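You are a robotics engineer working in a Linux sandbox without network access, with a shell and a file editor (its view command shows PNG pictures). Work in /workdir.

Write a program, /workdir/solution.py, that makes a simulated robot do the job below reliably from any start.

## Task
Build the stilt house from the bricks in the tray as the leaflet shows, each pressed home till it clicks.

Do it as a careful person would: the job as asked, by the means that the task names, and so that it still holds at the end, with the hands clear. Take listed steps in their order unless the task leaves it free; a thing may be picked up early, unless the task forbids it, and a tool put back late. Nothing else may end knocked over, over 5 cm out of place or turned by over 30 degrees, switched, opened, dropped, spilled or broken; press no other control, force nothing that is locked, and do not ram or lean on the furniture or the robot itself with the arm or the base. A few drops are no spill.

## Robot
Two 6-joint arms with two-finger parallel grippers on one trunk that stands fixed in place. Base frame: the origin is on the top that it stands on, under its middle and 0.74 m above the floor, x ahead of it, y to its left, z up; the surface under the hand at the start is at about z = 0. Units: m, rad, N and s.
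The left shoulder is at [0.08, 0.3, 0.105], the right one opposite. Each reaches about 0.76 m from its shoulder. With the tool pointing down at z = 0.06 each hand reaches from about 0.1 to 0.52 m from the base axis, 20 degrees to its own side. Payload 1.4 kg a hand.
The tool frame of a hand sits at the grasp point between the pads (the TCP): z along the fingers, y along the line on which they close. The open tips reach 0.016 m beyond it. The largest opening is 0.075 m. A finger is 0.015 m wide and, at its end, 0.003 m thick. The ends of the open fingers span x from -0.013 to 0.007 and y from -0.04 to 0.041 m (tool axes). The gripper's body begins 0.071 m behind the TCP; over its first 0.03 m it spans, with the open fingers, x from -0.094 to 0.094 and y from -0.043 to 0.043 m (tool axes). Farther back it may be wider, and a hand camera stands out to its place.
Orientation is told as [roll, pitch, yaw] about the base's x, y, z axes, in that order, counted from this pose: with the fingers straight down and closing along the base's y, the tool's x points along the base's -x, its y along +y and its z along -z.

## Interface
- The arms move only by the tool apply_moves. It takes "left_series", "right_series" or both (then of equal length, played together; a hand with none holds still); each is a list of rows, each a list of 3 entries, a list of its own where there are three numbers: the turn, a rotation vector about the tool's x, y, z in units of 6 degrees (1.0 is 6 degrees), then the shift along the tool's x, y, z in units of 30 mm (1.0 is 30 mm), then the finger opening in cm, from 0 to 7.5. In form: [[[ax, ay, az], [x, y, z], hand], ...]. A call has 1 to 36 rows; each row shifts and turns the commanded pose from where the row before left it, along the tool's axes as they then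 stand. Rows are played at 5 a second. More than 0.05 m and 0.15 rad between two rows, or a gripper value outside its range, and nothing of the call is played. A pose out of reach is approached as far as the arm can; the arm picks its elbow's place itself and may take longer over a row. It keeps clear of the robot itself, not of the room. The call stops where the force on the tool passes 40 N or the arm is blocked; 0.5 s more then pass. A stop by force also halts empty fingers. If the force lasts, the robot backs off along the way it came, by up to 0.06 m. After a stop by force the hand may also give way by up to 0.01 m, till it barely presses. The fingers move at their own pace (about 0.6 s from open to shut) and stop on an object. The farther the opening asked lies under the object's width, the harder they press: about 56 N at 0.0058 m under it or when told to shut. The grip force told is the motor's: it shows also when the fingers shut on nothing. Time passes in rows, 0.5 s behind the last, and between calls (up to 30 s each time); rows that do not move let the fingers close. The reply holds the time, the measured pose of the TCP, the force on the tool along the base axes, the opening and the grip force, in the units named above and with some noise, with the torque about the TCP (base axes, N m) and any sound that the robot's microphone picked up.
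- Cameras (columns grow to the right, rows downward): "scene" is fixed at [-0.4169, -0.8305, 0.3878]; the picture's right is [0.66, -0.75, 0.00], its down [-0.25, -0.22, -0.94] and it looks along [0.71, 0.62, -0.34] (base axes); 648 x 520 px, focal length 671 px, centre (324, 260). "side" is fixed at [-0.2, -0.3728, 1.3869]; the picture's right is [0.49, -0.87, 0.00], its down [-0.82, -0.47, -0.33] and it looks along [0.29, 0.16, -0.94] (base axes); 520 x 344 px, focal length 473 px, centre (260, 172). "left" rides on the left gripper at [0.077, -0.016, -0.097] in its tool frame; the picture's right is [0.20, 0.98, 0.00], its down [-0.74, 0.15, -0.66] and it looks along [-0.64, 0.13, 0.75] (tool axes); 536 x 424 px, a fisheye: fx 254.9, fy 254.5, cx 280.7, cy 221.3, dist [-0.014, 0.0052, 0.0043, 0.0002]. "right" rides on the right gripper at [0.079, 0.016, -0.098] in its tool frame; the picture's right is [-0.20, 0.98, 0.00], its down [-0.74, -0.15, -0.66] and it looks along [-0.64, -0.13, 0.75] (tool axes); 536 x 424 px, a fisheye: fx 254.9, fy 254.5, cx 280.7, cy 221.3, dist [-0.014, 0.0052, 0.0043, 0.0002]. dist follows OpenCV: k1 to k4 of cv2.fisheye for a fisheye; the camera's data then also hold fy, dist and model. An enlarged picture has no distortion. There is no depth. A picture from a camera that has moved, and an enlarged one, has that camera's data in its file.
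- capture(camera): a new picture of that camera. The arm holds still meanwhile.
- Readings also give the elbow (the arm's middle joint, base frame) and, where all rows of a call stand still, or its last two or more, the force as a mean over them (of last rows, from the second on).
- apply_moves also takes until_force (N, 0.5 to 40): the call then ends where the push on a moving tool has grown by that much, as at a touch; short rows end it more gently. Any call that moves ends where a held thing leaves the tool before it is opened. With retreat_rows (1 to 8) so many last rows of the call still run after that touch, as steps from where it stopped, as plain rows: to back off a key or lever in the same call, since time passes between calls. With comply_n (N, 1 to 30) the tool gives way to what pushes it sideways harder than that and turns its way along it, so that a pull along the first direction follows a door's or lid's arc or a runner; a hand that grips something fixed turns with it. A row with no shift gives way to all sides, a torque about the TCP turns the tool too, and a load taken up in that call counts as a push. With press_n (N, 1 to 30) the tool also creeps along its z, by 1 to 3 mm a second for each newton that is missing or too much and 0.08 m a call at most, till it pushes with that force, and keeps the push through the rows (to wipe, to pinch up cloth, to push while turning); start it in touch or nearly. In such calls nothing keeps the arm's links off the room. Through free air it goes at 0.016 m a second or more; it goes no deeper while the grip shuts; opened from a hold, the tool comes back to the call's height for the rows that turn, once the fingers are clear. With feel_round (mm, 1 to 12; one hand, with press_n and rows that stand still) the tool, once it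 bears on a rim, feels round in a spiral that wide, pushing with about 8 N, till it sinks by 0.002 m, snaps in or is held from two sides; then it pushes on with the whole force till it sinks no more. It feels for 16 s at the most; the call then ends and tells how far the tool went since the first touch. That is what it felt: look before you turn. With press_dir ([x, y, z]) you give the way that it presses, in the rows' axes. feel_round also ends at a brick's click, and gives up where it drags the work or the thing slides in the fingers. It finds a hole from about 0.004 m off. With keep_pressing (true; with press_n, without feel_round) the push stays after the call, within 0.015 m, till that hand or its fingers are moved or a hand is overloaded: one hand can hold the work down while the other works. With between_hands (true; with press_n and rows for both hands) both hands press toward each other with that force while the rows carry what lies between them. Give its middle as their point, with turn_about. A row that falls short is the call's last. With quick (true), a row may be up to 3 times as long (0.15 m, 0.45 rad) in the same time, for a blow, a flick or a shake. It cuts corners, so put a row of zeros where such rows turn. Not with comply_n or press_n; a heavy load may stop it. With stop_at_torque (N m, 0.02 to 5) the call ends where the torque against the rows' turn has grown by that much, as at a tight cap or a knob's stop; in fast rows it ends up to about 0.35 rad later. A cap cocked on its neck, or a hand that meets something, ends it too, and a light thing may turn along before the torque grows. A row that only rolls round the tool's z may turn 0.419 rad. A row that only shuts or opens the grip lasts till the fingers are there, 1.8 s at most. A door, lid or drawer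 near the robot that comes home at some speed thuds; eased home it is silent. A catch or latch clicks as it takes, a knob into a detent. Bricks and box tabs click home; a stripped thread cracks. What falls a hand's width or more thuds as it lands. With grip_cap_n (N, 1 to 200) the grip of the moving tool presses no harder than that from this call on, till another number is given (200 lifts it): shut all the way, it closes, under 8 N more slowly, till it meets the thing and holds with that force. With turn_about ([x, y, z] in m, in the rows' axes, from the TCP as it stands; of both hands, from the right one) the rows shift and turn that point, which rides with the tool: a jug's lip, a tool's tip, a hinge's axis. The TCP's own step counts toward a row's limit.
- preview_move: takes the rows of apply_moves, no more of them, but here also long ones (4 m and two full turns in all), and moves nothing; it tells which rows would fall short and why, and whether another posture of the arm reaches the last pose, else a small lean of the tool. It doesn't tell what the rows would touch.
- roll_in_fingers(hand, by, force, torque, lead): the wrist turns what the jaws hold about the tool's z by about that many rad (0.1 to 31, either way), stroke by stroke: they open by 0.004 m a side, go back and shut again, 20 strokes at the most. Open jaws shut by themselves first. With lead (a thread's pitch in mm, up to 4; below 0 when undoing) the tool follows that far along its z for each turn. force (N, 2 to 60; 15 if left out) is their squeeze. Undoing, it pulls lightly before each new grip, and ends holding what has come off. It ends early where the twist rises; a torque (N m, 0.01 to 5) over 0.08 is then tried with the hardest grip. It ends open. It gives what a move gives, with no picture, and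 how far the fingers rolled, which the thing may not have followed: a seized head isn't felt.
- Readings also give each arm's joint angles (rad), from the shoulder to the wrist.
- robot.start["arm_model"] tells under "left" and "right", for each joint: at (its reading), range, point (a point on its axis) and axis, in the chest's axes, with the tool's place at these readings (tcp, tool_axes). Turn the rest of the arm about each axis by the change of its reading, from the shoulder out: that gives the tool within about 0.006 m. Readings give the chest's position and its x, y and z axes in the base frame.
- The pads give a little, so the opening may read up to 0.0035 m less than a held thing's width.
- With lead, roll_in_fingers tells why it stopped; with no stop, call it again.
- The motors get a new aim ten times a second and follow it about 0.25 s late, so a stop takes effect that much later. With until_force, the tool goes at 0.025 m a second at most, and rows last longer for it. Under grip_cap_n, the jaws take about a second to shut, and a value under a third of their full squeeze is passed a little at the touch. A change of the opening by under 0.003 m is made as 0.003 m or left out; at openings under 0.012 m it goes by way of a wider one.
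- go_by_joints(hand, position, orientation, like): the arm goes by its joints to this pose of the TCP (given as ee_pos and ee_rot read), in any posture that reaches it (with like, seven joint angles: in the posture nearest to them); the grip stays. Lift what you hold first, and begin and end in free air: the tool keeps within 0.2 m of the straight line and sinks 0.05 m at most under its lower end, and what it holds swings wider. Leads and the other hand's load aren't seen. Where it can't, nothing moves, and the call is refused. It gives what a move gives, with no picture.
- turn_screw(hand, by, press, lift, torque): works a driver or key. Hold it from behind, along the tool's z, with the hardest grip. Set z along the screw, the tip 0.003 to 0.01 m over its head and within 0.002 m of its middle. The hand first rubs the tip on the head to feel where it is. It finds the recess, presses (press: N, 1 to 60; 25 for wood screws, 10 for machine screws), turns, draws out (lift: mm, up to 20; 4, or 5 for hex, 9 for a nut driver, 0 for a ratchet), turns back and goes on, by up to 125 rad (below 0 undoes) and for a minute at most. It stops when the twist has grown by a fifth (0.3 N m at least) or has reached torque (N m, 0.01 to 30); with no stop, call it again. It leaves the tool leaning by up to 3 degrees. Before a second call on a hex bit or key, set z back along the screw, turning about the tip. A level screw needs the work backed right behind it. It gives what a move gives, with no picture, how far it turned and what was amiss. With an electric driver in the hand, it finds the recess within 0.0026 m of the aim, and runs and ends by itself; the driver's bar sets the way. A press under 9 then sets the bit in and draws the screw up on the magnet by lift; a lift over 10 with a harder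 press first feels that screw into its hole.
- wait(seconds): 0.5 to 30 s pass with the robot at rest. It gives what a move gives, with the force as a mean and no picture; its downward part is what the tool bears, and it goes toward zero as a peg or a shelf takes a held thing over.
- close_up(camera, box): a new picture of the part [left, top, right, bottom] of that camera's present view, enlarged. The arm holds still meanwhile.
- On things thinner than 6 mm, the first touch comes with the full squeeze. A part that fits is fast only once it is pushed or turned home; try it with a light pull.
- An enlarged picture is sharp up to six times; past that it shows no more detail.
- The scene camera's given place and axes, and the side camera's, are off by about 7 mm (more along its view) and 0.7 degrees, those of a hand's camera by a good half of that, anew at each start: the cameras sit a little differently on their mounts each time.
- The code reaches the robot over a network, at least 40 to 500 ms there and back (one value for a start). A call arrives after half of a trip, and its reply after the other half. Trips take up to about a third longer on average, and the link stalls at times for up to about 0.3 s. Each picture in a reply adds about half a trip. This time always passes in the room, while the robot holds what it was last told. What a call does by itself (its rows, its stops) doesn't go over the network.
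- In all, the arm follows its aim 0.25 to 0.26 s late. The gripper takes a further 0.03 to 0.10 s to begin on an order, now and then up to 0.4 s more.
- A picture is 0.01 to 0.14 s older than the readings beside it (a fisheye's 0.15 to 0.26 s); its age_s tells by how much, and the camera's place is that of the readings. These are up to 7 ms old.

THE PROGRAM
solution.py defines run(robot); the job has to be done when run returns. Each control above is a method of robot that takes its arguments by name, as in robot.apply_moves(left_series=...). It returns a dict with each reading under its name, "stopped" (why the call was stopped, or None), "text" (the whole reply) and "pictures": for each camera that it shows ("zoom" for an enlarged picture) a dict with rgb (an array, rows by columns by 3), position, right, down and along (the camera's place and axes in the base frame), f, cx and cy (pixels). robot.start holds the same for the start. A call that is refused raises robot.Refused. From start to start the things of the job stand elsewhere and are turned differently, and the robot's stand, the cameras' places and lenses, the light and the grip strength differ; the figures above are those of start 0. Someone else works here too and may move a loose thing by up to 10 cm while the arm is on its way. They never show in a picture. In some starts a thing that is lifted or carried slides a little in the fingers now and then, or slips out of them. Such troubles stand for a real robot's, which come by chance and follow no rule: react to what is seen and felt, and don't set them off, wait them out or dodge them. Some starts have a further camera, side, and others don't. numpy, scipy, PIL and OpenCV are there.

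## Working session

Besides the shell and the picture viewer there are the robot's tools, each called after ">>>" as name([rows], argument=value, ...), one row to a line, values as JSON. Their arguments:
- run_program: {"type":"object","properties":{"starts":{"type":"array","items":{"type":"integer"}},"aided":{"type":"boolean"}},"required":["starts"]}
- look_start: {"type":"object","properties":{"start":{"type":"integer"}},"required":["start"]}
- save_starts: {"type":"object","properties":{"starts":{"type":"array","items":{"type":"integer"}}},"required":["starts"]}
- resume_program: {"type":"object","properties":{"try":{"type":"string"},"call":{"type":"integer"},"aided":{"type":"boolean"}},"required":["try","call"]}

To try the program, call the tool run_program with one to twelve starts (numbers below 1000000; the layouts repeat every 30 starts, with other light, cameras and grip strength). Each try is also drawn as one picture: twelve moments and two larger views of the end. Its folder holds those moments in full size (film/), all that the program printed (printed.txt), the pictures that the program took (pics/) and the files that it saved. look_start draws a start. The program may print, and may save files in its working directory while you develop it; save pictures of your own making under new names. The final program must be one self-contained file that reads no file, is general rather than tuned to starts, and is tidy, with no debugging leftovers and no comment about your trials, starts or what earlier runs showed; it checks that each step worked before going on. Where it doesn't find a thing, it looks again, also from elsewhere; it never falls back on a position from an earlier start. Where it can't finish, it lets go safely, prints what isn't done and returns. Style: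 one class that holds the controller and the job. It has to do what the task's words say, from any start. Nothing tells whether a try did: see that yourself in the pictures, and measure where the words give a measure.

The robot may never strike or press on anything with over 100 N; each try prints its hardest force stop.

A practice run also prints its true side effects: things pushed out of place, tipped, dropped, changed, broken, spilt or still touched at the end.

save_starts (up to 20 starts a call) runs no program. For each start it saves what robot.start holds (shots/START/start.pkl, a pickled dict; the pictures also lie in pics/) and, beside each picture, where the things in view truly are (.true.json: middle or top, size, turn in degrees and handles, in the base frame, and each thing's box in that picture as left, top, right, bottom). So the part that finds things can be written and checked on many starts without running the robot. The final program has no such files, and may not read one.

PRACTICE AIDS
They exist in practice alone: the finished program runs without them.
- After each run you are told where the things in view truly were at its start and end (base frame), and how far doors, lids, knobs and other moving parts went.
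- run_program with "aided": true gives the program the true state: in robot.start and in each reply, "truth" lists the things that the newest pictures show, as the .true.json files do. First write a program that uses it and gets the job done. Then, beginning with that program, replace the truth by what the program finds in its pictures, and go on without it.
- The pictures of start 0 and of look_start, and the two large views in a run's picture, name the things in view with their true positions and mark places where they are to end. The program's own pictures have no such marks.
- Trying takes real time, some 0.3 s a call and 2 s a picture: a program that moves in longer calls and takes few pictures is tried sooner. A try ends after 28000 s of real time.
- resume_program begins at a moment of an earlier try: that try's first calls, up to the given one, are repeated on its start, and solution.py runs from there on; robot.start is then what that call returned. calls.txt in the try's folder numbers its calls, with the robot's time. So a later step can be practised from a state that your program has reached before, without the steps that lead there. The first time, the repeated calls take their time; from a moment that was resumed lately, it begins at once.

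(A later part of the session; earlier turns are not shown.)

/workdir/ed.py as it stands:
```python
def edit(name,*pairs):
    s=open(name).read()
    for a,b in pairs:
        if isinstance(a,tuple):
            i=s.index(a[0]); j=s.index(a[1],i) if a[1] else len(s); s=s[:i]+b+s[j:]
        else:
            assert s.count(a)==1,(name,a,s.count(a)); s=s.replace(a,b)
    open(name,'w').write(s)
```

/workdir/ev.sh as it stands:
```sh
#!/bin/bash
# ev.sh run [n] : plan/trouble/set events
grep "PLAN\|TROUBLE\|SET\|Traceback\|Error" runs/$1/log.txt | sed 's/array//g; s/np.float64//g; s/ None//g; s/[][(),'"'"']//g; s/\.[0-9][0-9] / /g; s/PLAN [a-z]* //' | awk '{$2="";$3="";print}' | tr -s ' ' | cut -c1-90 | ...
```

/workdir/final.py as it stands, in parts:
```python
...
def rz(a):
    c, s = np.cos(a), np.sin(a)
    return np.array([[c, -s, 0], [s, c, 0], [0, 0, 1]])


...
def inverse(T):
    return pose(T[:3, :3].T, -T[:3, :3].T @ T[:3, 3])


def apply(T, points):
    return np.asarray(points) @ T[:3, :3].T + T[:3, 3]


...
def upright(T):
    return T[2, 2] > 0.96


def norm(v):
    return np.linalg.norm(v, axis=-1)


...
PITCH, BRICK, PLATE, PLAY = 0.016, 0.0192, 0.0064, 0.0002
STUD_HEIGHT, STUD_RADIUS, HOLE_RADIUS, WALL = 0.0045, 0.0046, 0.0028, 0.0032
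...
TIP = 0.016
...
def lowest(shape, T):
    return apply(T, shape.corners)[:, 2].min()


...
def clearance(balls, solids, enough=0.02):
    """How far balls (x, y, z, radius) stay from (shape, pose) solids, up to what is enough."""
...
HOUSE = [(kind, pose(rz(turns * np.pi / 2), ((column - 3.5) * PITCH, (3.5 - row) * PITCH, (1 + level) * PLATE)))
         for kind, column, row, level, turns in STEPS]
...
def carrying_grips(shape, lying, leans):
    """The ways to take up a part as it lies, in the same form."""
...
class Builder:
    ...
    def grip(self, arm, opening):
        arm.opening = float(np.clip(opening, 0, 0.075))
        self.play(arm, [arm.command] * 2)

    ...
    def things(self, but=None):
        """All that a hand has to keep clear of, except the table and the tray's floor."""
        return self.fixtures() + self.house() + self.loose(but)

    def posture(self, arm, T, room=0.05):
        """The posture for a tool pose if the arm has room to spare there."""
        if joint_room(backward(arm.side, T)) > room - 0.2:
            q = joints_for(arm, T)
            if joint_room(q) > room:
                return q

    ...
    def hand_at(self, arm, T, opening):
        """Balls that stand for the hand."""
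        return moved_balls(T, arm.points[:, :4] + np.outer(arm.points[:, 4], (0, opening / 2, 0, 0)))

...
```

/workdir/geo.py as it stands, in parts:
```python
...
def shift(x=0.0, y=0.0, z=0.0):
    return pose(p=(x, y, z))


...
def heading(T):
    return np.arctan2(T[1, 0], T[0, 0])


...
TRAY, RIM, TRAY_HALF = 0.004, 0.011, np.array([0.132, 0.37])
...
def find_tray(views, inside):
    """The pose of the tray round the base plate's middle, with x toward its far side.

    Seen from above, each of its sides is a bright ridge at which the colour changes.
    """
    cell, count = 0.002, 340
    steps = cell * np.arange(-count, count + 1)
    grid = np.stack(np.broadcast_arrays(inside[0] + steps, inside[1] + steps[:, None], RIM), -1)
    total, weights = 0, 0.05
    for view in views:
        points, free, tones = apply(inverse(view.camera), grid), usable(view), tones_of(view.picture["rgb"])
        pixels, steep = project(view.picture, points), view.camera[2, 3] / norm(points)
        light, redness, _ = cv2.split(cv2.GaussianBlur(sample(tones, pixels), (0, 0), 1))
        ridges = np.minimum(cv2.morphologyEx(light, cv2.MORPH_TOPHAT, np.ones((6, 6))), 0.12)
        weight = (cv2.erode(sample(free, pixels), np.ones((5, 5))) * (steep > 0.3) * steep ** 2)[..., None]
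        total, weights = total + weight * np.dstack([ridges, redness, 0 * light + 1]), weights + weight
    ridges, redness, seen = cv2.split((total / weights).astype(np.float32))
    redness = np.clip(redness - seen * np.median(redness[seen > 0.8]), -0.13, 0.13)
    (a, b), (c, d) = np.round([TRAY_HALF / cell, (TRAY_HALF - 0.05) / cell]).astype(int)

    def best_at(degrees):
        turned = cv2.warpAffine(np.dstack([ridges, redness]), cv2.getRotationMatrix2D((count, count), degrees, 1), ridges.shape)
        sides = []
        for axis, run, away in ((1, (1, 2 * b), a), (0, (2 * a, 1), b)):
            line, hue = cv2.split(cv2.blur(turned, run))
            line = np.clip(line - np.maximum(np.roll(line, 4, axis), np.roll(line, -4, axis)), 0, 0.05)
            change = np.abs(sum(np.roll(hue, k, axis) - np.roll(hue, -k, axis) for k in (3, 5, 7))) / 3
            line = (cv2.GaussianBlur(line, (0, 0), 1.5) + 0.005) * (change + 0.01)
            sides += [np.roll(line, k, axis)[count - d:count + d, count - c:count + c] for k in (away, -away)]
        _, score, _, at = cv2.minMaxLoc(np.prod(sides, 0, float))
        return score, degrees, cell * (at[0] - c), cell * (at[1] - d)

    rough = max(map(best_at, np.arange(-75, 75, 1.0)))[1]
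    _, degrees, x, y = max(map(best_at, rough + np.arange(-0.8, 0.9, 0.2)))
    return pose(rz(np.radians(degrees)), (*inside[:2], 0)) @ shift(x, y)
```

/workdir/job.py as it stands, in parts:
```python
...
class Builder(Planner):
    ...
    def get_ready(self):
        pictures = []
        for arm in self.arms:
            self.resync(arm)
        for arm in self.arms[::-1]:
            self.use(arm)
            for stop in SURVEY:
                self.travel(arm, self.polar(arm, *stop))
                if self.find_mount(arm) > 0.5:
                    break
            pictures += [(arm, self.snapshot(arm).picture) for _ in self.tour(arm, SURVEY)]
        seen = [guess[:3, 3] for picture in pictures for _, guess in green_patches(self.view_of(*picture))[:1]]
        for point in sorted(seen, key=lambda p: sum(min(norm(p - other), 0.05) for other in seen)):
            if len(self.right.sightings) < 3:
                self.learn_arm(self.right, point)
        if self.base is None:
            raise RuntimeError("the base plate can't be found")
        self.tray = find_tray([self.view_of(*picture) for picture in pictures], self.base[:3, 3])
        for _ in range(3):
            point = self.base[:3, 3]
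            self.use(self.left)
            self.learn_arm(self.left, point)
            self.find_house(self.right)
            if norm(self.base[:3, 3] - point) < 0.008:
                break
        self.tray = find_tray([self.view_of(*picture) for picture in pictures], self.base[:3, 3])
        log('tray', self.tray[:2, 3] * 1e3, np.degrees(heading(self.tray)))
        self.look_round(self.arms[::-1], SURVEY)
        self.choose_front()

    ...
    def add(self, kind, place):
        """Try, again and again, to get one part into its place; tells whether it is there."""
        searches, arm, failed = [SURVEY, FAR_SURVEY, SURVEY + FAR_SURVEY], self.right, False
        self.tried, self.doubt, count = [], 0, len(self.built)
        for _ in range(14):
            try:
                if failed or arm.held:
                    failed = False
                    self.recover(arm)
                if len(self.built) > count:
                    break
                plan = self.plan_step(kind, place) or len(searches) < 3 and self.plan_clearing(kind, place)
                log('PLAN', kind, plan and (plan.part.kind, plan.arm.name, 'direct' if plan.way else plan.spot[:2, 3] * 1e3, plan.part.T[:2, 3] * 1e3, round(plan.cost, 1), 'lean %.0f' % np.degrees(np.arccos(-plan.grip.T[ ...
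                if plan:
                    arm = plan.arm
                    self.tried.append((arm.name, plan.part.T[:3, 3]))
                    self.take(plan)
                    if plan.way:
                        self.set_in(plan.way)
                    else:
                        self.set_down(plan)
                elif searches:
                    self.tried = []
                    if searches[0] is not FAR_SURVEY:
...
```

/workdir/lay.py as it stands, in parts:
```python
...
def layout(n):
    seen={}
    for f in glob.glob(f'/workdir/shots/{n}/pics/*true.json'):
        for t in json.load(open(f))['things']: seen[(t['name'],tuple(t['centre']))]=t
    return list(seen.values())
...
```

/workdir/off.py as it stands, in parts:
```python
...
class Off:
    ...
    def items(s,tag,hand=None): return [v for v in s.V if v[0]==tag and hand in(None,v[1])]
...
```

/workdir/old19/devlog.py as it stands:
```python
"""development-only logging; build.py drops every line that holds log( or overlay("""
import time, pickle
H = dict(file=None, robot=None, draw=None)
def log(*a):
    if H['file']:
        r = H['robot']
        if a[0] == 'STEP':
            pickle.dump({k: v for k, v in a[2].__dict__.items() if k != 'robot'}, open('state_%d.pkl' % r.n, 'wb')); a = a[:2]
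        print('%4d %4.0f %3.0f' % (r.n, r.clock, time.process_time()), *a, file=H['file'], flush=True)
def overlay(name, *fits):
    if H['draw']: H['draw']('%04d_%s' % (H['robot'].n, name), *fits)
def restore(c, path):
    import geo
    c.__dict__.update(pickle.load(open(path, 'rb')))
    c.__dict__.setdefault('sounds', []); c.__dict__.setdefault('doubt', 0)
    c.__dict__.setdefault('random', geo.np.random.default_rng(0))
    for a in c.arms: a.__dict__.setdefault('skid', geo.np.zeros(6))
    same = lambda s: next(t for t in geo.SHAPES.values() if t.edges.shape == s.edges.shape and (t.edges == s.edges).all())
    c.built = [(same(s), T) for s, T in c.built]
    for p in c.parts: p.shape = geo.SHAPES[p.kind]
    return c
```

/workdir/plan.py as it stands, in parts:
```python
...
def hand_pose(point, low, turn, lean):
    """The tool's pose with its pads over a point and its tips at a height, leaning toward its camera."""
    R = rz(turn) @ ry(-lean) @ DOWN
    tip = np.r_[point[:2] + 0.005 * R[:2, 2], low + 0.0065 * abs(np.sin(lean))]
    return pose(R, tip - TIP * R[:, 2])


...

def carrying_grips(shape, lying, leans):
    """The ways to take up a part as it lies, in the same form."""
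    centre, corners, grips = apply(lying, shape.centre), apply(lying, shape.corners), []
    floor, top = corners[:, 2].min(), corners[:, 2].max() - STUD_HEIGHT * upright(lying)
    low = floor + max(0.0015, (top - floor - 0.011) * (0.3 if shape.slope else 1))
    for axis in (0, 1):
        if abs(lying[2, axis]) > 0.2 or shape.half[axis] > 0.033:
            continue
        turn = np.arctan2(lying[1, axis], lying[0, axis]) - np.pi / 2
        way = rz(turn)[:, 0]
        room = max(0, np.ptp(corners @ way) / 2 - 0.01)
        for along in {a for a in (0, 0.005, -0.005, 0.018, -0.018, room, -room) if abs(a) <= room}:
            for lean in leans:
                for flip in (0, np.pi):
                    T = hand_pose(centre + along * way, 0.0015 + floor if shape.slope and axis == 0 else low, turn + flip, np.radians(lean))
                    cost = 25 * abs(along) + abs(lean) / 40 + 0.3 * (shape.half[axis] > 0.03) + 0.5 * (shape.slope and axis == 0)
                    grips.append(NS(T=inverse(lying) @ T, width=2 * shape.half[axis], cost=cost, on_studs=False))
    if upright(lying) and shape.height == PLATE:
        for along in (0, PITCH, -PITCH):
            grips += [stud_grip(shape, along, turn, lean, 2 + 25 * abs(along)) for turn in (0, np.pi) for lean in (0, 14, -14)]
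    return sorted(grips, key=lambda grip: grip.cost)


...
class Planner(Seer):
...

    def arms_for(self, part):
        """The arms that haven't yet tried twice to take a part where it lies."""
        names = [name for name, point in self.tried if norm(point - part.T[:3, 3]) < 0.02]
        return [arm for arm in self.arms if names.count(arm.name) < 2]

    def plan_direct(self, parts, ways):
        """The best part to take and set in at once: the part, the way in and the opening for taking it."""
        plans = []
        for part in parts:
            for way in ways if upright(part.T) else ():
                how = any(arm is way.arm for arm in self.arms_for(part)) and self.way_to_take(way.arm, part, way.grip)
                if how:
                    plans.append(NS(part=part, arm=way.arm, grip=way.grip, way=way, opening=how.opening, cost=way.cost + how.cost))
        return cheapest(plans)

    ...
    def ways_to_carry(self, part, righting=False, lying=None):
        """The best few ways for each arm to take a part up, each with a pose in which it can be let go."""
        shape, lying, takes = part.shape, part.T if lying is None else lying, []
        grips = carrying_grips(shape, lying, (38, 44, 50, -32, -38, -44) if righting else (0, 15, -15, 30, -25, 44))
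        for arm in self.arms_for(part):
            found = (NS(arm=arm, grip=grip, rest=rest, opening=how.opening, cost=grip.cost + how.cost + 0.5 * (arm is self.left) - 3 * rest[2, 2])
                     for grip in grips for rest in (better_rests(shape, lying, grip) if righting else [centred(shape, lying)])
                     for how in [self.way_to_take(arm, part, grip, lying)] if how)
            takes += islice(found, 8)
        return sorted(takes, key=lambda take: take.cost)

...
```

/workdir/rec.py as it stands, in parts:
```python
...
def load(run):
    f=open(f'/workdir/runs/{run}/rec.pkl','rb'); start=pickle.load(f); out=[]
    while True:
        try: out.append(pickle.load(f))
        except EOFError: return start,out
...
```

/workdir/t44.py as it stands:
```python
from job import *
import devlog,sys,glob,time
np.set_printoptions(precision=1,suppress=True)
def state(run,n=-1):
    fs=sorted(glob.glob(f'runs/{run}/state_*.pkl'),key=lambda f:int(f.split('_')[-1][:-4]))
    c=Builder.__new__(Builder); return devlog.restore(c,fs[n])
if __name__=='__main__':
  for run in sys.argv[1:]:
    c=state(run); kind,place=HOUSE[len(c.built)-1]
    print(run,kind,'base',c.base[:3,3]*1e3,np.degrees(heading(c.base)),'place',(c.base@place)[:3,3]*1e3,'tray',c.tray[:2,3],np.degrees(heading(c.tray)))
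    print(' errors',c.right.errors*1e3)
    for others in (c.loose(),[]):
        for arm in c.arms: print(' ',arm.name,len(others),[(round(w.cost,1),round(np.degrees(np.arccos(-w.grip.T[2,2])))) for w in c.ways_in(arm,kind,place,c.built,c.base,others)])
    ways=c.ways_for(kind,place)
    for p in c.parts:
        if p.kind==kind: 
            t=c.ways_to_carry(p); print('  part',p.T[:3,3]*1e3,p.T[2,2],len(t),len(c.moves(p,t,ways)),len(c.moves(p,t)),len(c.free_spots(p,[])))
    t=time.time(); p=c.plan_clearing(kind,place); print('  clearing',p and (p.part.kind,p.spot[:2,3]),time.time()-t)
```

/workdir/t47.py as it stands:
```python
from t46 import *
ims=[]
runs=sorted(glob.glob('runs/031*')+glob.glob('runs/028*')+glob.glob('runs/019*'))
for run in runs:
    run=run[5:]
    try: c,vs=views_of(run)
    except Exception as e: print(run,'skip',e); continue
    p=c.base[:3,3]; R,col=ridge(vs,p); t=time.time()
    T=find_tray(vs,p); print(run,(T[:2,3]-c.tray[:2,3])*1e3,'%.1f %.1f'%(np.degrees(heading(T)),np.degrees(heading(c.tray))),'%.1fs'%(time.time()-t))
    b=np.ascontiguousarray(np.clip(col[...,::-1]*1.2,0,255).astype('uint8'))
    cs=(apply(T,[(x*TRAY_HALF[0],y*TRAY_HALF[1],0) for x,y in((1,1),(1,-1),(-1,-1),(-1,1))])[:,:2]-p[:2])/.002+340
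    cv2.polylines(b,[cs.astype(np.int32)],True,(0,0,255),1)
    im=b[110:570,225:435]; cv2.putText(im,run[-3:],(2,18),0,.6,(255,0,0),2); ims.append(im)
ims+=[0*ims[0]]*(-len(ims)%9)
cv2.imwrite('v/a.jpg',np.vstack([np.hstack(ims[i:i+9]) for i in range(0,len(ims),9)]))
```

```bash
cd /workdir && cat > t55.py <<'EOF'
from geo import *
import pickle,sys
D=pickle.load(open('/tmp/traymaps.pkl','rb'))
cell,count=0.002,340
def prep(M,v):
    ridges,redness,yel,light,seen=cv2.split(M)
    redness=redness-seen*np.median(redness[seen>0.8])
    yel=yel-seen*np.median(yel[seen>0.8])
    plain=cv2.erode(((np.abs(redness)<0.17)&(np.abs(yel)<(0.45 if v!=3 else 9))).astype(np.float32),np.ones((7,7)))
    if v<2: ridges=ridges*cv2.erode(plain,np.ones((3,3)))
    else: ridges=ridges*plain
    fill=cv2.GaussianBlur(redness*plain,(0,0),8)/(cv2.GaussianBlur(plain,(0,0),8)+1e-6)
    redness=np.where(plain>0,redness,fill)
    return ridges,np.clip(redness,-.13,.13)
def fit(ridges,redness,angles,v):
    (a, b), (c, d) = np.round([TRAY_HALF / cell, (TRAY_HALF - 0.05) / cell]).astype(int)
    def best_at(degrees):
        turned = cv2.warpAffine(np.dstack([ridges, redness]), cv2.getRotationMatrix2D((count, count), degrees, 1), ridges.shape)
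        lines,changes = [],[]
        for axis, run, away in ((1, (1, 2 * b), a), (0, (2 * a, 1), b)):
            line, hue = cv2.split(cv2.blur(turned, run))
            line = np.clip(line - np.maximum(np.roll(line, 4, axis), np.roll(line, -4, axis)), 0, 0.05)
            change = sum(np.roll(hue, k, axis) - np.roll(hue, -k, axis) for k in (3, 5, 7)) / 3
            line = cv2.GaussianBlur(line, (0, 0), 1.5) + 0.005
            for s in (1,-1):
                lines.append(np.roll(line, s*away, axis)[count - d:count + d, count - c:count + c])
                changes.append(s*np.roll(change, s*away, axis)[count - d:count + d, count - c:count + c])
        changes=np.array(changes)
        if v==0: changes=np.abs(changes)
        else: changes=np.maximum(0,changes*np.sign(changes.sum(0)))
        return np.prod(lines, 0, float)*np.prod(changes+.01,0,float)
    return np.array([best_at(x) for x in angles]),c,d
for run,(M,p,T) in D.items():
    h=np.degrees(heading(T)); o=[]
    if run=='035_start192': T=shift(0,0.248)@T
    xy=(T[:2,3]-p[:2])@T[:2,:2]/cell
    for v in (0,1,2,3):
        S,c,d=fit(*prep(M,v),h+np.arange(-4,4.1,.5),v)
        S=S.max(0); yy,xx=np.mgrid[:S.shape[0],:S.shape[1]]
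        near=np.hypot(xx-c-xy[0],yy-d-xy[1])<8
        o.append('%6.1f'%(S[near].max()/S[~near].max()))
    i=np.argmax(np.where(near,0,S)); j=S.argmax()
    print(run,*o,np.round([2*(xx.flat[i]-c-xy[0]),2*(yy.flat[i]-d-xy[1])]),np.round([2*(xx.flat[j]-c-xy[0]),2*(yy.flat[j]-d-xy[1])]))
EOF
python3 t55.py
```

```text
019_start106   21.5   21.5   20.8   20.4 [-2. 16.] [-0. -0.]
019_start107    1.9    4.5    4.6    4.6 [16. -0.] [ 0. -0.]
019_start108   16.1   16.1   15.2   15.2 [-2. 16.] [ 0. -0.]
019_start109    4.9   14.2   14.7   14.7 [ 2. 16.] [-0. -0.]
019_start110   19.9   54.6   52.6   66.0 [ 0. 16.] [0. 0.]
019_start111    5.0    5.0    4.4    4.8 [ 0. 16.] [0. 0.]
019_start112   41.0   49.1   51.7   49.8 [ 0. 16.] [0. 0.]
019_start113   24.0   41.7   43.1   47.3 [16.  0.] [0. 0.]
019_start115    2.1    2.1    2.1    2.1 [ 0. 16.] [0. 2.]
019_start116   10.1   24.3   27.0   28.3 [ 0. 16.] [0. 0.]
019_start117   27.0  110.0  119.0  118.3 [ 0. 16.] [0. 0.]
019_start118    7.2    7.2    6.4    6.3 [ 0. 16.] [0. 0.]
028_start126   50.1  149.8  157.4  157.2 [ -2. 310.] [-0.  0.]
028_start139    3.5    3.5    3.3    3.3 [-8. 14.] [-0.  0.]
028_start142   38.2   38.2   36.2   35.5 [ 0. 16.] [0. 0.]
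028_start145   12.7   12.7   12.6   14.4 [16. -0.] [ 0. -0.]
028_start147   31.2  102.5  108.2  103.7 [-16.   2.] [0. 0.]
028_start148    5.2    5.2    4.8    4.7 [-2. 16.] [ 0. -0.]
031_start144   19.5   77.6   83.3   92.2 [16. -0.] [ 0. -0.]
031_start150   13.0   32.0   29.7   24.6 [-16.   2.] [-0.  0.]
031_start152    7.1    7.1    7.3    7.4 [-0. 16.] [-0.  0.]
031_start154   21.9   42.8   46.6   42.2 [ 0. 16.] [0. 0.]
031_start157    8.4    8.4    8.4    8.4 [ 0. 16.] [0. 0.]
031_start159    8.3    8.3    8.0    8.0 [ 0. 16.] [0. 0.]
031_start161    5.5    5.5    5.0    5.0 [ 2. 16.] [ 2. -0.]
031_start163   13.4   66.9   77.4   76.9 [18.  0.] [0. 0.]
031_start165   17.1   17.1   16.8   16.3 [ 0. 16.] [0. 0.]
031_start170   14.2   28.5   22.4   24.0 [ 0. 16.] [0. 2.]
035_start181   12.7   12.7   13.2   12.0 [-0. 16.] [-0.  0.]
035_start183   37.7   74.0   92.6   92.3 [ 2. 16.] [ 0. -0.]
035_start185   11.4   11.4    9.2    7.1 [-0. 16.] [-0.  0.]
035_start186   53.8  143.5  128.7  128.6 [-2. 16.] [ 0. -0.]
035_start188   12.4   12.4   11.6   11.4 [ 2. 16.] [2. 0.]
035_start190   10.5   10.5   10.6   10.6 [ 0. 16.] [0. 0.]
035_start192    4.6    4.6    4.6    4.5 [-2. 16.] [0. 2.]
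035_start194    3.9   13.0   13.9   19.2 [-0. 16.] [-0. -2.]
035_start196   12.6   12.6   12.4   12.0 [-2. 16.] [-0. -0.]
035_start199    2.9    2.9    3.0    3.0 [-8. 14.] [-0.  0.]
```

```bash
cd /workdir && cat > /tmp/e1.py <<'EOF'
from ed import edit
edit('geo.py',
(('''    redness = np.clip(redness - seen * np.median''','''    rough = max(map(best_at'''),
'''    redness -= seen * np.median(redness[seen > 0.8])
    plain = cv2.erode((np.abs(redness) < 0.17).astype(np.float32), np.ones((7, 7)))
    around = cv2.GaussianBlur(redness * plain, (0, 0), 8) / (cv2.GaussianBlur(plain, (0, 0), 8) + 1e-6)
    maps = np.dstack([ridges * plain, np.clip(np.where(plain, redness, around), -0.13, 0.13)])
    (a, b), (c, d) = np.round([TRAY_HALF / cell, (TRAY_HALF - 0.05) / cell]).astype(int)

    def best_at(degrees):
        turned = cv2.warpAffine(maps, cv2.getRotationMatrix2D((count, count), degrees, 1), ridges.shape)
        sides = []
        for axis, run, away in ((1, (1, 2 * b), a), (0, (2 * a, 1), b)):
            line, hue = cv2.split(cv2.blur(turned, run))
            line = cv2.GaussianBlur(np.clip(line - np.maximum(np.roll(line, 4, axis), np.roll(line, -4, axis)), 0, 0.05), (0, 0), 1.5)
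            change = sum(np.roll(hue, k, axis) - np.roll(hue, -k, axis) for k in (3, 5, 7)) / 3
            sides += [np.roll(np.dstack([line, k * change]), k * away, axis)[count - d:count + d, count - c:count + c] for k in (1, -1)]
        lines, changes = np.moveaxis(np.array(sides, float), -1, 0)
        _, score, _, at = cv2.minMaxLoc(((lines + 0.005) * (np.maximum(0, changes * np.sign(changes.sum(0))) + 0.01)).prod(0))
        return score, degrees, cell * (at[0] - c), cell * (at[1] - d)

'''),
('''    Seen from above, each of its sides is a bright ridge at which the colour changes.''',
'''    Seen from above, and without the strongly coloured things, each of its sides is a bright ridge with the same change of colour.'''))
EOF
PYTHONPATH=. python3 /tmp/e1.py; sed -i "s#glob.glob('runs/019\*'))#glob.glob('runs/019*')+glob.glob('runs/035*'))#" t47.py; (python3 t47.py > o1.txt 2>&1 &) ; python3 t44.py 035_start183; ./ev.sh 035_start183 | tail -8
```

```text
035_start183 red base [ 362.2 -101.9    4.5] -104.46841095985421 place [ 387.2 -133.1   74.9] tray [ 0.3 -0.1] 2.7999999999999994
 errors [  0.5  -5.9  -8.5 -58.8 -74.2 -39.7   1.    1.3  19.3  21.4  -3.   -1.5
  -1.1   0.    0.1   0.2 -11.2 -13.3   0.   -0.   -0.    0.3]
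  right 4 [(np.float64(1.3), 0), (np.float64(1.4), 14)]
  left 4 []
  right 0 [(np.float64(1.3), 0), (np.float64(1.4), 14)]
  left 0 []
  part [ 473.8 -449.6    6.6] 0.9999962998998413 0 0 0 301
  clearing None 0.017869949340820312
444 yellow right direct 284 125 2.3 lean 14
471 SET yellow 1 0.2
471 red right direct 408 47 2.5 lean 14
507 SET red 1 -0.6
507 False
540 PLAN red
570 PLAN red
632 PLAN red
```

```bash
cd /workdir && cat > t56.py <<'EOF'
from t44 import *
c=state(sys.argv[1]); kind,place=HOUSE[len(c.built)-1]
for p in c.parts:
    if p.kind!=kind: continue
    L=inverse(c.tray)@p.T
    print('in tray',L[:3,3]*1e3,np.degrees(heading(L)),'corners',apply(L,p.shape.corners)[:,:2].min(0)*1e3,apply(L,p.shape.corners)[:,:2].max(0)*1e3)
    for arm in c.arms[:1]:
      for g in carrying_grips(p.shape,p.T,(0,15,-15,30,-25,44)):
        floor=c.floor(p.T[:3,3]); T=shift(z=floor-lowest(p.shape,p.T))@p.T@g.T
        q=c.posture(arm,T)
        if q is None: continue
        print(arm.name,'w%.0f'%(g.width*1e3),g.T[:3,3]*1e3,'lean %.0f'%np.degrees(np.arccos(-g.T[2,2])),'cl %.1f'%(1e3*clearance(c.hand_at(arm,T,g.width+.005),c.things(p),.01)))
EOF
python3 t56.py 035_start183; grep -i "red" runs/035_start183/*.txt | grep -vi "log.txt" | head
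```

```text
in tray [ 110.6 -333.3    6.6] 3.062087210499953 corners [  85.1 -366.3] [ 136.1 -300.2]
right w64 [ 0.  -0.  18.4] lean 0 cl -3.5
right w64 [-5.  -0.  18.4] lean 0 cl -3.5
right w64 [ 5.  -0.  18.4] lean 0 cl -3.5
right w48 [ 0.  -0.  17.4] lean 0 cl 0.5
right w48 [ 0.  -0.  17.4] lean 0 cl 0.4
right w48 [ 0.   5.  17.4] lean 0 cl 0.2
right w48 [ 0.   5.  17.4] lean 0 cl 0.1
right w48 [ 0.  -5.  17.4] lean 0 cl 0.8
right w48 [ 0.  -5.  17.4] lean 0 cl 0.7
right w64 [-13.8  -0.   18.4] lean 0 cl -3.2
right w64 [13.8 -0.  18.4] lean 0 cl -3.5
right w64 [-2.8 -0.  19.5] lean 15 cl -3.3
right w64 [-7.8 -0.  19.5] lean 15 cl -3.0
right w64 [ 2.2 -0.  19.5] lean 15 cl -3.6
right w48 [ 0.   2.8 18.5] lean 15 cl 0.5
right w48 [ 0.  -2.9 18.5] lean 15 cl 0.5
right w48 [ 0.   2.8 18.5] lean 15 cl 0.3
right w48 [ 0.  18.  17.4] lean 0 cl -0.5
right w48 [ 0.  18.  17.4] lean 0 cl -0.6
right w48 [  0.  -18.   17.4] lean 0 cl 1.5
right w48 [  0.  -18.   17.4] lean 0 cl 1.4
right w48 [ 0.   7.8 18.5] lean 15 cl 0.3
right w48 [ 0.   2.1 18.5] lean 15 cl 0.2
right w48 [ 0.   7.8 18.5] lean 15 cl 0.1
right w48 [ 0.  -2.2 18.5] lean 15 cl 0.8
right w48 [ 0.  -2.2 18.5] lean 15 cl 0.5
right w64 [-16.6  -0.   19.6] lean 15 cl -2.7
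right w64 [11.  -0.  19.5] lean 15 cl -3.6
right w48 [  0.  -21.8  17.4] lean 0 cl 0.9
right w48 [  0.  -21.8  17.4] lean 0 cl 1.5
right w48 [ 0.  21.8 17.4] lean 0 cl -0.7
right w48 [ 0.  21.8 17.4] lean 0 cl -0.8
right w64 [-5.5 -0.  19.5] lean 30 cl -3.4
right w48 [ 0.   4.6 18.7] lean 25 cl 0.3
right w64 [-10.5  -0.   19.5] lean 30 cl -3.1
right w64 [-0.5 -0.  19.5] lean 30 cl -3.6
right w48 [ 0.   5.5 18.5] lean 30 cl 0.6
right w48 [ 0.   9.6 18.7] lean 25 cl 0.0
right w48 [ 0.  -0.4 18.6] lean 25 cl 0.6
right w48 [ 0.  20.8 18.6] lean 15 cl -0.4
right w48 [ 0.  15.1 18.6] lean 15 cl -0.5
right w48 [ 0.  20.8 18.6] lean 15 cl -0.5
right w48 [  0.  -15.2  18.5] lean 15 cl 1.5
right w48 [  0.  -15.2  18.5] lean 15 cl 1.2
right w48 [ 0.  10.5 18.5] lean 30 cl 0.3
right w48 [ 0.   0.5 18.5] lean 30 cl 0.8
right w64 [-19.3  -0.   19.5] lean 30 cl -2.7
right w64 [ 8.3 -0.  19.5] lean 30 cl -3.6
right w64 [-7.6 -0.  18.4] lean 44 cl -3.5
right w48 [  0.  -19.   18.5] lean 15 cl 1.7
right w48 [  0.  -19.   18.5] lean 15 cl 1.4
right w48 [ 0.  24.6 18.6] lean 15 cl -0.6
right w48 [ 0.  19.  18.6] lean 15 cl -0.7
right w48 [ 0.  19.  18.6] lean 15 cl -0.7
right w48 [ 0.  24.6 18.6] lean 15 cl -0.7
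right w64 [-12.6  -0.   18.4] lean 44 cl -3.2
right w64 [-2.6 -0.  18.4] lean 44 cl -3.6
right w48 [ 0.  22.6 18.7] lean 25 cl -0.7
right w48 [  0.  -13.4  18.6] lean 25 cl 1.1
right w48 [ 0.   7.6 17.4] lean 44 cl 0.6
right w48 [  0.  -17.2  18.6] lean 25 cl 1.2
right w48 [ 0.  26.4 18.7] lean 25 cl -0.9
right w48 [ 0.  23.5 18.5] lean 30 cl -0.4
right w48 [  0.  -12.5  18.5] lean 30 cl 1.5
right w48 [ 0.  12.6 17.4] lean 44 cl 0.3
right w48 [ 0.   2.6 17.4] lean 44 cl 0.8
right w64 [-21.4  -0.   18.5] lean 44 cl -2.8
right w64 [ 6.2 -0.  18.4] lean 44 cl -3.6
right w48 [  0.  -16.3  18.5] lean 30 cl 1.7
right w48 [ 0.  27.3 18.5] lean 30 cl -0.6
right w48 [ 0.  25.6 17.5] lean 44 cl -0.3
right w48 [  0.  -10.4  17.4] lean 44 cl 1.5
right w48 [  0.  -14.2  17.4] lean 44 cl 1.7
right w48 [ 0.  29.4 17.5] lean 44 cl -0.5
runs/035_start183/printed.txt:Not built in: red, black, grey, blue
```

```bash
cd /workdir && cat > /tmp/e1.py <<'EOF'
from ed import edit
edit('plan.py',
(('''def carrying_grips(shape, lying, leans):''','''    if upright(lying) and shape.height == PLATE:'''),
'''def carrying_grips(shape, lying, leans):
    """The ways to take up a part as it lies, in the same form; the last of them stay above the tray's rim."""
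    centre, corners, grips = apply(lying, shape.centre), apply(lying, shape.corners), []
    floor, top = corners[:, 2].min(), corners[:, 2].max() - STUD_HEIGHT * upright(lying)
    for axis in (0, 1):
        if abs(lying[2, axis]) > 0.2 or shape.half[axis] > 0.033:
            continue
        turn = np.arctan2(lying[1, axis], lying[0, axis]) - np.pi / 2
        way, half = rz(turn)[:, 0], shape.half[axis]
        room = max(0, np.ptp(corners @ way) / 2 - 0.01)
        alongs = {a for a in (0, 0.005, -0.005, 0.018, -0.018, room, -room) if abs(a) <= room}
        low = max(0.0015, (top - floor - 0.011) * (0.3 * axis if shape.slope else 1))
        for tips, along, lean, flip in product({low, max(low, 0.0085), max(low, 0.012)}, alongs, leans, (0, np.pi)):
            T = inverse(lying) @ hand_pose(centre + along * way, floor + tips, turn + flip, np.radians(lean))
            pads = apply(T, [(0, side * (half - 0.001), TIP - 0.005) for side in (1, -1)])
            if tips == low or (pads @ shape.planes[:, :3].T + shape.planes[:, 3]).max() < 0:
                cost = 25 * abs(along) + abs(lean) / 40 + 0.3 * (half > 0.03) + 0.5 * (shape.slope and axis == 0) + 300 * (tips - low)
                grips.append(NS(T=T, width=2 * half, cost=cost, on_studs=False))
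'''),
(('''    def arms_for(self, part):''','''    def plan_direct(self'''),
'''    def worth_trying(self, arm, part, grip):
        """Whether an arm hasn't yet tried twice to take a part where it lies, with a grip of this kind."""
        return sum(plan.arm is arm and plan.grip.width == grip.width and norm(T[:3, 3] - part.T[:3, 3]) < 0.02
                   and abs((T @ plan.grip.T)[:3, 1] @ (part.T @ grip.T)[:3, 1]) > 0.8 for plan, T in self.tried) < 2

'''),
('''how = any(arm is way.arm for arm in self.arms_for(part)) and self''','''how = self.worth_trying(way.arm, part, way.grip) and self'''),
('''        for arm in self.arms_for(part):
''','''        for arm in self.arms:
'''),
('''                     for grip in grips for rest in (better''','''                     for grip in grips if self.worth_trying(arm, part, grip)
                     for rest in (better'''))
edit('job.py',('''self.tried.append((arm.name, plan.part.T[:3, 3]))''','''self.tried.append((plan, plan.part.T))'''),
('for _ in range(14):','for _ in range(16):'))
EOF
PYTHONPATH=. python3 /tmp/e1.py; cat devlog.py devrun.py; python3 t44.py 035_start183; cat o1.txt
```

```text
"""development-only logging; build.py drops every line that holds log( or overlay("""
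import time, pickle
H = dict(file=None, robot=None, draw=None)
def log(*a):
    if H['file']:
        r = H['robot']
        if a[0] == 'STEP':
            pickle.dump({k: v for k, v in a[2].__dict__.items() if k not in ('robot', 'press_held', 'seat', 'W')}, open('state_%d.pkl' % r.n, 'wb')); a = a[:2]
        print('%4d %4.0f %3.0f' % (r.n, r.clock, time.process_time()), *a, file=H['file'], flush=True)
def overlay(name, *fits):
    if H['draw']: H['draw']('%04d_%s' % (H['robot'].n, name), *fits)
def restore(c, path):
    import geo
    c.__dict__.update(pickle.load(open(path, 'rb')))
    c.__dict__.setdefault('clicks', 0); c.__dict__.pop('clicked', None); c.__dict__.pop('last_way', None); c.__dict__.setdefault('doubt', 0); c.__dict__.setdefault('tried', [])
    c.__dict__.setdefault('random', geo.np.random.default_rng(0))
    if 'unheard' not in c.__dict__: c.unheard, c.clicks, c.clicks_before = 0, len(c.built) - 1, 0
    import see
    c.built = [(geo.SHAPES[k], T) for k, (s, T) in zip(['green'] + [k for k, _ in see.HOUSE], c.built)]
    for a in c.arms:
        if a.command is None: a.command = a.q
    for p in c.parts: p.shape = geo.SHAPES[p.kind]
    return c
import sys; sys.path.insert(0,'/workdir')
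import os; os.environ['OMP_NUM_THREADS']=os.environ['OPENBLAS_NUM_THREADS']='1'
from job import *; import dev, devlog, traceback, glob, pickle
cv2.setNumThreads(1)
def state_for(start):
    c=[]
    for f in glob.glob('/workdir/runs/*/log.txt'):
        for l in open(f):
            w=l.split()
            if len(w)==5 and w[3]=='STEP' and abs(float(w[1])-start['clock'])<3:
                p=f[:-7]+'state_%s.pkl'%w[0]
                if os.path.exists(p):
                    q=pickle.load(open(p,'rb'))['right'].q
                    c.append((round(float(norm(q-np.delete(start['right_joint angles'],2))),2),p))
    return min(c)[1]
def job(c): c.go_on()
def run(robot):
    r=dev.Rec(robot); devlog.H.update(file=dev.LOG,robot=r,draw=dev.overlay)
    try:
        if robot.start['clock']>5:
            p=state_for(robot.start); log('RESUME',p)
            c=Builder.__new__(Builder); c.robot=r; job(devlog.restore(c,p))
        else: Builder(r).build()
    except BaseException: log(traceback.format_exc())
    log('END')
035_start183 red base [ 362.2 -101.9    4.5] -104.46841095985421 place [ 387.2 -133.1   74.9] tray [ 0.3 -0.1] 2.7999999999999994
 errors [  0.5  -5.9  -8.5 -58.8 -74.2 -39.7   1.    1.3  19.3  21.4  -3.   -1.5
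  -1.1   0.    0.1   0.2 -11.2 -13.3   0.   -0.   -0.    0.3]
  right 4 [(np.float64(1.3), 0), (np.float64(1.4), 14)]
  left 4 []
  right 0 [(np.float64(1.3), 0), (np.float64(1.4), 14)]
  left 0 []Traceback (most recent call last):
  File "/workdir/t44.py", line 17, in <module>
    t=c.ways_to_carry(p); print('  part',p.T[:3,3]*1e3,p.T[2,2],len(t),len(c.moves(p,t,ways)),len(c.moves(p,t)),len(c.free_spots(p,[])))
  File "/workdir/plan.py", line 239, in ways_to_carry
    takes += islice(found, 8)
  File "/workdir/plan.py", line 236, in <genexpr>
    for grip in grips if self.worth_trying(arm, part, grip)
                         ~~~~~~~~~~~~~~~~~^^^^^^^^^^^^^^^^^
  File "/workdir/plan.py", line 206, in worth_trying
    return sum(plan.arm is arm and plan.grip.width == grip.width and norm(T[:3, 3] - part.T[:3, 3]) < 0.02
           ~~~^^^^^^^^^^^^^^^^^^^^^^^^^^^^^^^^^^^^^^^^^^^^^^^^^^^^^^^^^^^^^^^^^^^^^^^^^^^^^^^^^^^^^^^^^^^^
               and abs((T @ plan.grip.T)[:3, 1] @ (part.T @ grip.T)[:3, 1]) > 0.8 for plan, T in self.tried) < 2
               ^^^^^^^^^^^^^^^^^^^^^^^^^^^^^^^^^^^^^^^^^^^^^^^^^^^^^^^^^^^^^^^^^^^^^^^^^^^^^^^^^^^^^^^^^^^^^
  File "/workdir/plan.py", line 206, in <genexpr>
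    return sum(plan.arm is arm and plan.grip.width == grip.width and norm(T[:3, 3] - part.T[:3, 3]) < 0.02
               ^^^^^^^^
AttributeError: 'str' object has no attribute 'arm'
```

```bash
cd /workdir && sed -i "s/c.__dict__.setdefault('tried', \[\])/c.tried = []/" devlog.py && time python3 t44.py 035_start183; cat t18.py; sleep 100; cat o1.txt
```

```text
035_start183 red base [ 362.2 -101.9    4.5] -104.46841095985421 place [ 387.2 -133.1   74.9] tray [ 0.3 -0.1] 2.7999999999999994
 errors [  0.5  -5.9  -8.5 -58.8 -74.2 -39.7   1.    1.3  19.3  21.4  -3.   -1.5
  -1.1   0.    0.1   0.2 -11.2 -13.3   0.   -0.   -0.    0.3]
  right 4 [(np.float64(1.3), 0), (np.float64(1.4), 14)]
  left 4 []
  right 0 [(np.float64(1.3), 0), (np.float64(1.4), 14)]
  left 0 []
  part [ 473.8 -449.6    6.6] 0.9999962998998413 8 16 16 301
  clearing None 0.011561870574951172
from plan import *; from lay import layout; from dbg import truth_pose
import pickle,time,sys
np.set_printoptions(precision=2,suppress=True,linewidth=200)
def world(n,C=Planner):
    c=C(NS(start=pickle.load(open(f'shots/{n}/start.pkl','rb')))); L=layout(n)
    for t in L:
        k=t['name'].split()[0]
        if k=='green': c.base=truth_pose(t)
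        else:
            S=SHAPES[k]; T=truth_pose(t)
            if t['tilt']>5: T=pose(rz(np.radians(t['yaw'])),(*t['centre'][:2],0))@S.rests[2]
            c.parts.append(NS(kind=k,shape=S,T=T,score=1))
    P=np.vstack([apply(T,s.corners) for s,T in c.loose()+c.house() if T[2,3]>.002 and T[2,2]>.9]); Q=np.vstack([apply(T,s.corners) for s,T in c.loose() if T[2,3]<.002]+[np.array([[9,9,9.]])])
    a=np.radians(45 if n==24 else 0); R=rz(a); l=P@R; q=Q@R; best=None
    for x in np.arange(l[:,0].max()-TRAY_HALF[0]+.003,l[:,0].min()+TRAY_HALF[0],.002):
        for y in np.arange(l[:,1].max()-TRAY_HALF[1]+.003,l[:,1].min()+TRAY_HALF[1],.002):
            m=min((TRAY_HALF-np.abs(l[:,:2]-(x,y))).min(),(np.abs(q[:,:2]-(x,y))-TRAY_HALF).max(1).min())
            if best is None or m>best[0]: best=(m,x,y)
    c.tray=pose(R)@shift(*best[1:]); c.margin=best[0]; return c
if __name__=='__main__':
  for n in map(int,sys.argv[1:]):
    c=world(n); t=time.process_time(); c.choose_front(); out=[]
    for kind,place in HOUSE:
        for _ in range(6):
            m=c.plan_step(kind,place) or c.plan_clearing(kind,place)
            if not m: out.append(kind.upper()+'!'); break
            if m.way: out.append('%s%s %.1f'%(kind[:3],'L'*(m.arm is c.left),m.cost)); c.parts=[p for p in c.parts if p is not m.part]; break
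            out.append(m.arm.name[0].upper()+('' if m.part.kind==kind else '('+m.part.kind+')')+('>' if upright(m.part.T) else '^%.2f'%m.spot[2,2])); m.part.T=settled(m.part.shape,m.spot)
        c.built.append((SHAPES[kind],place))
    print(n,'%.0fs m%.0f f%.0f'%(time.process_time()-t,c.margin*1e3,np.degrees(heading(c.base))),' '.join(out),flush=True)
real	0m2.402s
user	0m2.119s
sys	0m0.104s
```

```bash
cd /workdir && cat o1.txt; python3 - <<'EOF'
from lay import layout
import numpy as np
for t in layout(24):
    c=np.array(t['centre']); print(t['name'],c.round(3),round(t['yaw']),t['tilt'],'R%.3f L%.3f'%(np.hypot(c[0]-.06,c[1]+.3),np.hypot(c[0]-.06,c[1]-.3)))
EOF
ls shots/24 shots/24/pics
```

```text
green base plate [ 0.354 -0.136  0.009] 39 0 R0.337 L0.526
brown two-by-two brick [ 0.609 -0.192  0.016] 6 0 R0.560 L0.737
brown two-by-two brick [ 0.761 -0.419  0.012] -149 0 R0.711 L1.004
brown two-by-two brick [ 0.288 -0.055  0.016] 133 0 R0.335 L0.422
brown two-by-two brick [ 0.536 -0.314  0.016] 92 0 R0.476 L0.777
beige three-by-six building plate [ 0.675 -0.303  0.009] 124 0 R0.615 L0.861
beige three-by-six building plate [0.25  0.078 0.009] -44 0 R0.423 L0.292
white one-by-four window frame [ 0.086 -0.116  0.021] -128 0 R0.186 L0.417
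white one-by-four window frame [ 0.484 -0.437  0.021] 143 0 R0.446 L0.850
yellow one-by-four window frame [0.399 0.026 0.025] 117 0 R0.470 L0.436
yellow one-by-four window frame [0.204 0.005 0.025] 113 0 R0.337 L0.328
red three-by-four sloped brick [ 0.574 -0.246  0.016] -132 0 R0.517 L0.750
red three-by-four sloped brick [0.325 0.    0.016] 48 0 R0.400 L0.400
black two-by-four building plate [ 0.569 -0.421  0.009] 133 0 R0.523 L0.883
grey two-by-two sloped brick [ 0.648 -0.387  0.016] 5 0 R0.594 L0.904
blue two-by-two brick [0.342 0.069 0.016] -110 0 R0.464 L0.365
shots/24:
pics
start.pkl

shots/24/pics:
000_left.json
000_left.png
000_left.true.json
000_right.json
000_right.png
000_right.true.json
000_scene.json
000_scene.png
000_scene.true.json
000_side.json
000_side.png
000_side.true.json
```

```bash
cd /workdir && while pgrep -f t47.py >/dev/null; do sleep 5; done; cat o1.txt | awk '{$1=$1};1' | cut -c1-60
```

```text
019_start106 [ 0. -16.] -0.0 -0.0 5.3s
019_start107 [-15.1 -15.8] -0.0 -2.0 4.8s
019_start108 [ 0.2 -14. ] 0.6 0.8 4.8s
019_start109 [-14. 0.] -0.0 -0.0 5.3s
019_start110 [0. 0.] -0.0 -0.0 5.0s
019_start111 [0.2 0.1] -0.0 -0.2 4.7s
019_start112 [0. 0.] -0.0 -0.0 4.8s
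019_start113 [0. 0.] 1.0 1.0 4.9s
019_start115 [-13.9 -14.1] 0.6 0.6 4.9s
019_start116 [0. 2.] -0.4 -0.4 4.6s
019_start117 [0. 0.] -0.0 -0.0 4.9s
019_start118 [ 0.3 -16. ] 1.2 1.2 5.3s
028_start126 [0. 0.] 0.6 0.6 5.2s
028_start139 [-13.7 -14.1] -0.4 -0.0 5.0s
028_start142 [0. 0.] -0.0 -0.0 5.0s
028_start145 [0. 0.] 0.4 0.4 4.8s
028_start147 [0. 0.] -0.0 -0.0 4.6s
028_start148 [ 0.3 -18. ] 0.8 0.8 5.3s
031_start144 [-1.4 1.4] 45.4 45.4 5.0s
031_start150 [69.7 2. ] -0.0 1.0 5.0s
031_start152 [ -0.1 -18. ] -0.4 -0.4 5.5s
031_start154 [-0. 2.] 1.2 1.2 4.5s
031_start157 [ -1.8 -16. ] 0.4 0.6 5.0s
031_start159 [ 68.8 -14.4] -0.4 2.6 5.1s
031_start161 [ 0.2 -16. ] 0.8 0.8 4.8s
031_start163 [0. 0.] -0.0 -0.0 4.5s
031_start165 [0. 0.] -0.0 -0.0 4.6s
031_start170 [0. 0.] -0.0 -0.0 4.8s
035_start181 [ 2. -0.] -0.4 -0.4 5.1s
035_start183 [0. 0.] 2.8 2.8 4.8s
035_start185 [0. 0.] -0.8 -0.8 5.1s
035_start186 [0. 0.] 0.8 0.8 3.2s
035_start188 [2. 0.] -0.0 -0.0 3.2s
035_start190 [-0.1 0.1] 0.4 0.6 3.3s
035_start192 [ -0.8 251.9] 0.4 0.6 3.3s
035_start194 [ 0. -1.9] 1.2 1.0 3.3s
035_start196 [ 0. -2.] -0.0 -0.0 3.4s
035_start199 [0. 0.] -1.2 -1.2 4.4s
```

```bash
cd /workdir && python3 build.py && cp final.py final_037.py && cp devrun.py solution.py && python3 t18.py 3 12 | cut -c1-250
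```

```text
final.py 1978 lines
3 5s m6 f-106 bro 1.6 bro 1.6 bro 1.8 L> bro 1.8 bei 1.7 L> bei 4.7 whi 2.1 whi 2.0 yel 2.4 L> yel 2.5 red 2.4 R> red 2.1 bla 2.6 gre 3.7 blu 2.7
12 5s m12 f-3 bro 1.6 bro 1.9 bro 2.0 bro 2.0 bei 2.2 R> bei 4.7 whi 1.7 whi 1.8 yel 2.3 yel 2.8 red 1.7 red 2.2 bla 2.2 R> gre 3.2 blu 2.8
```

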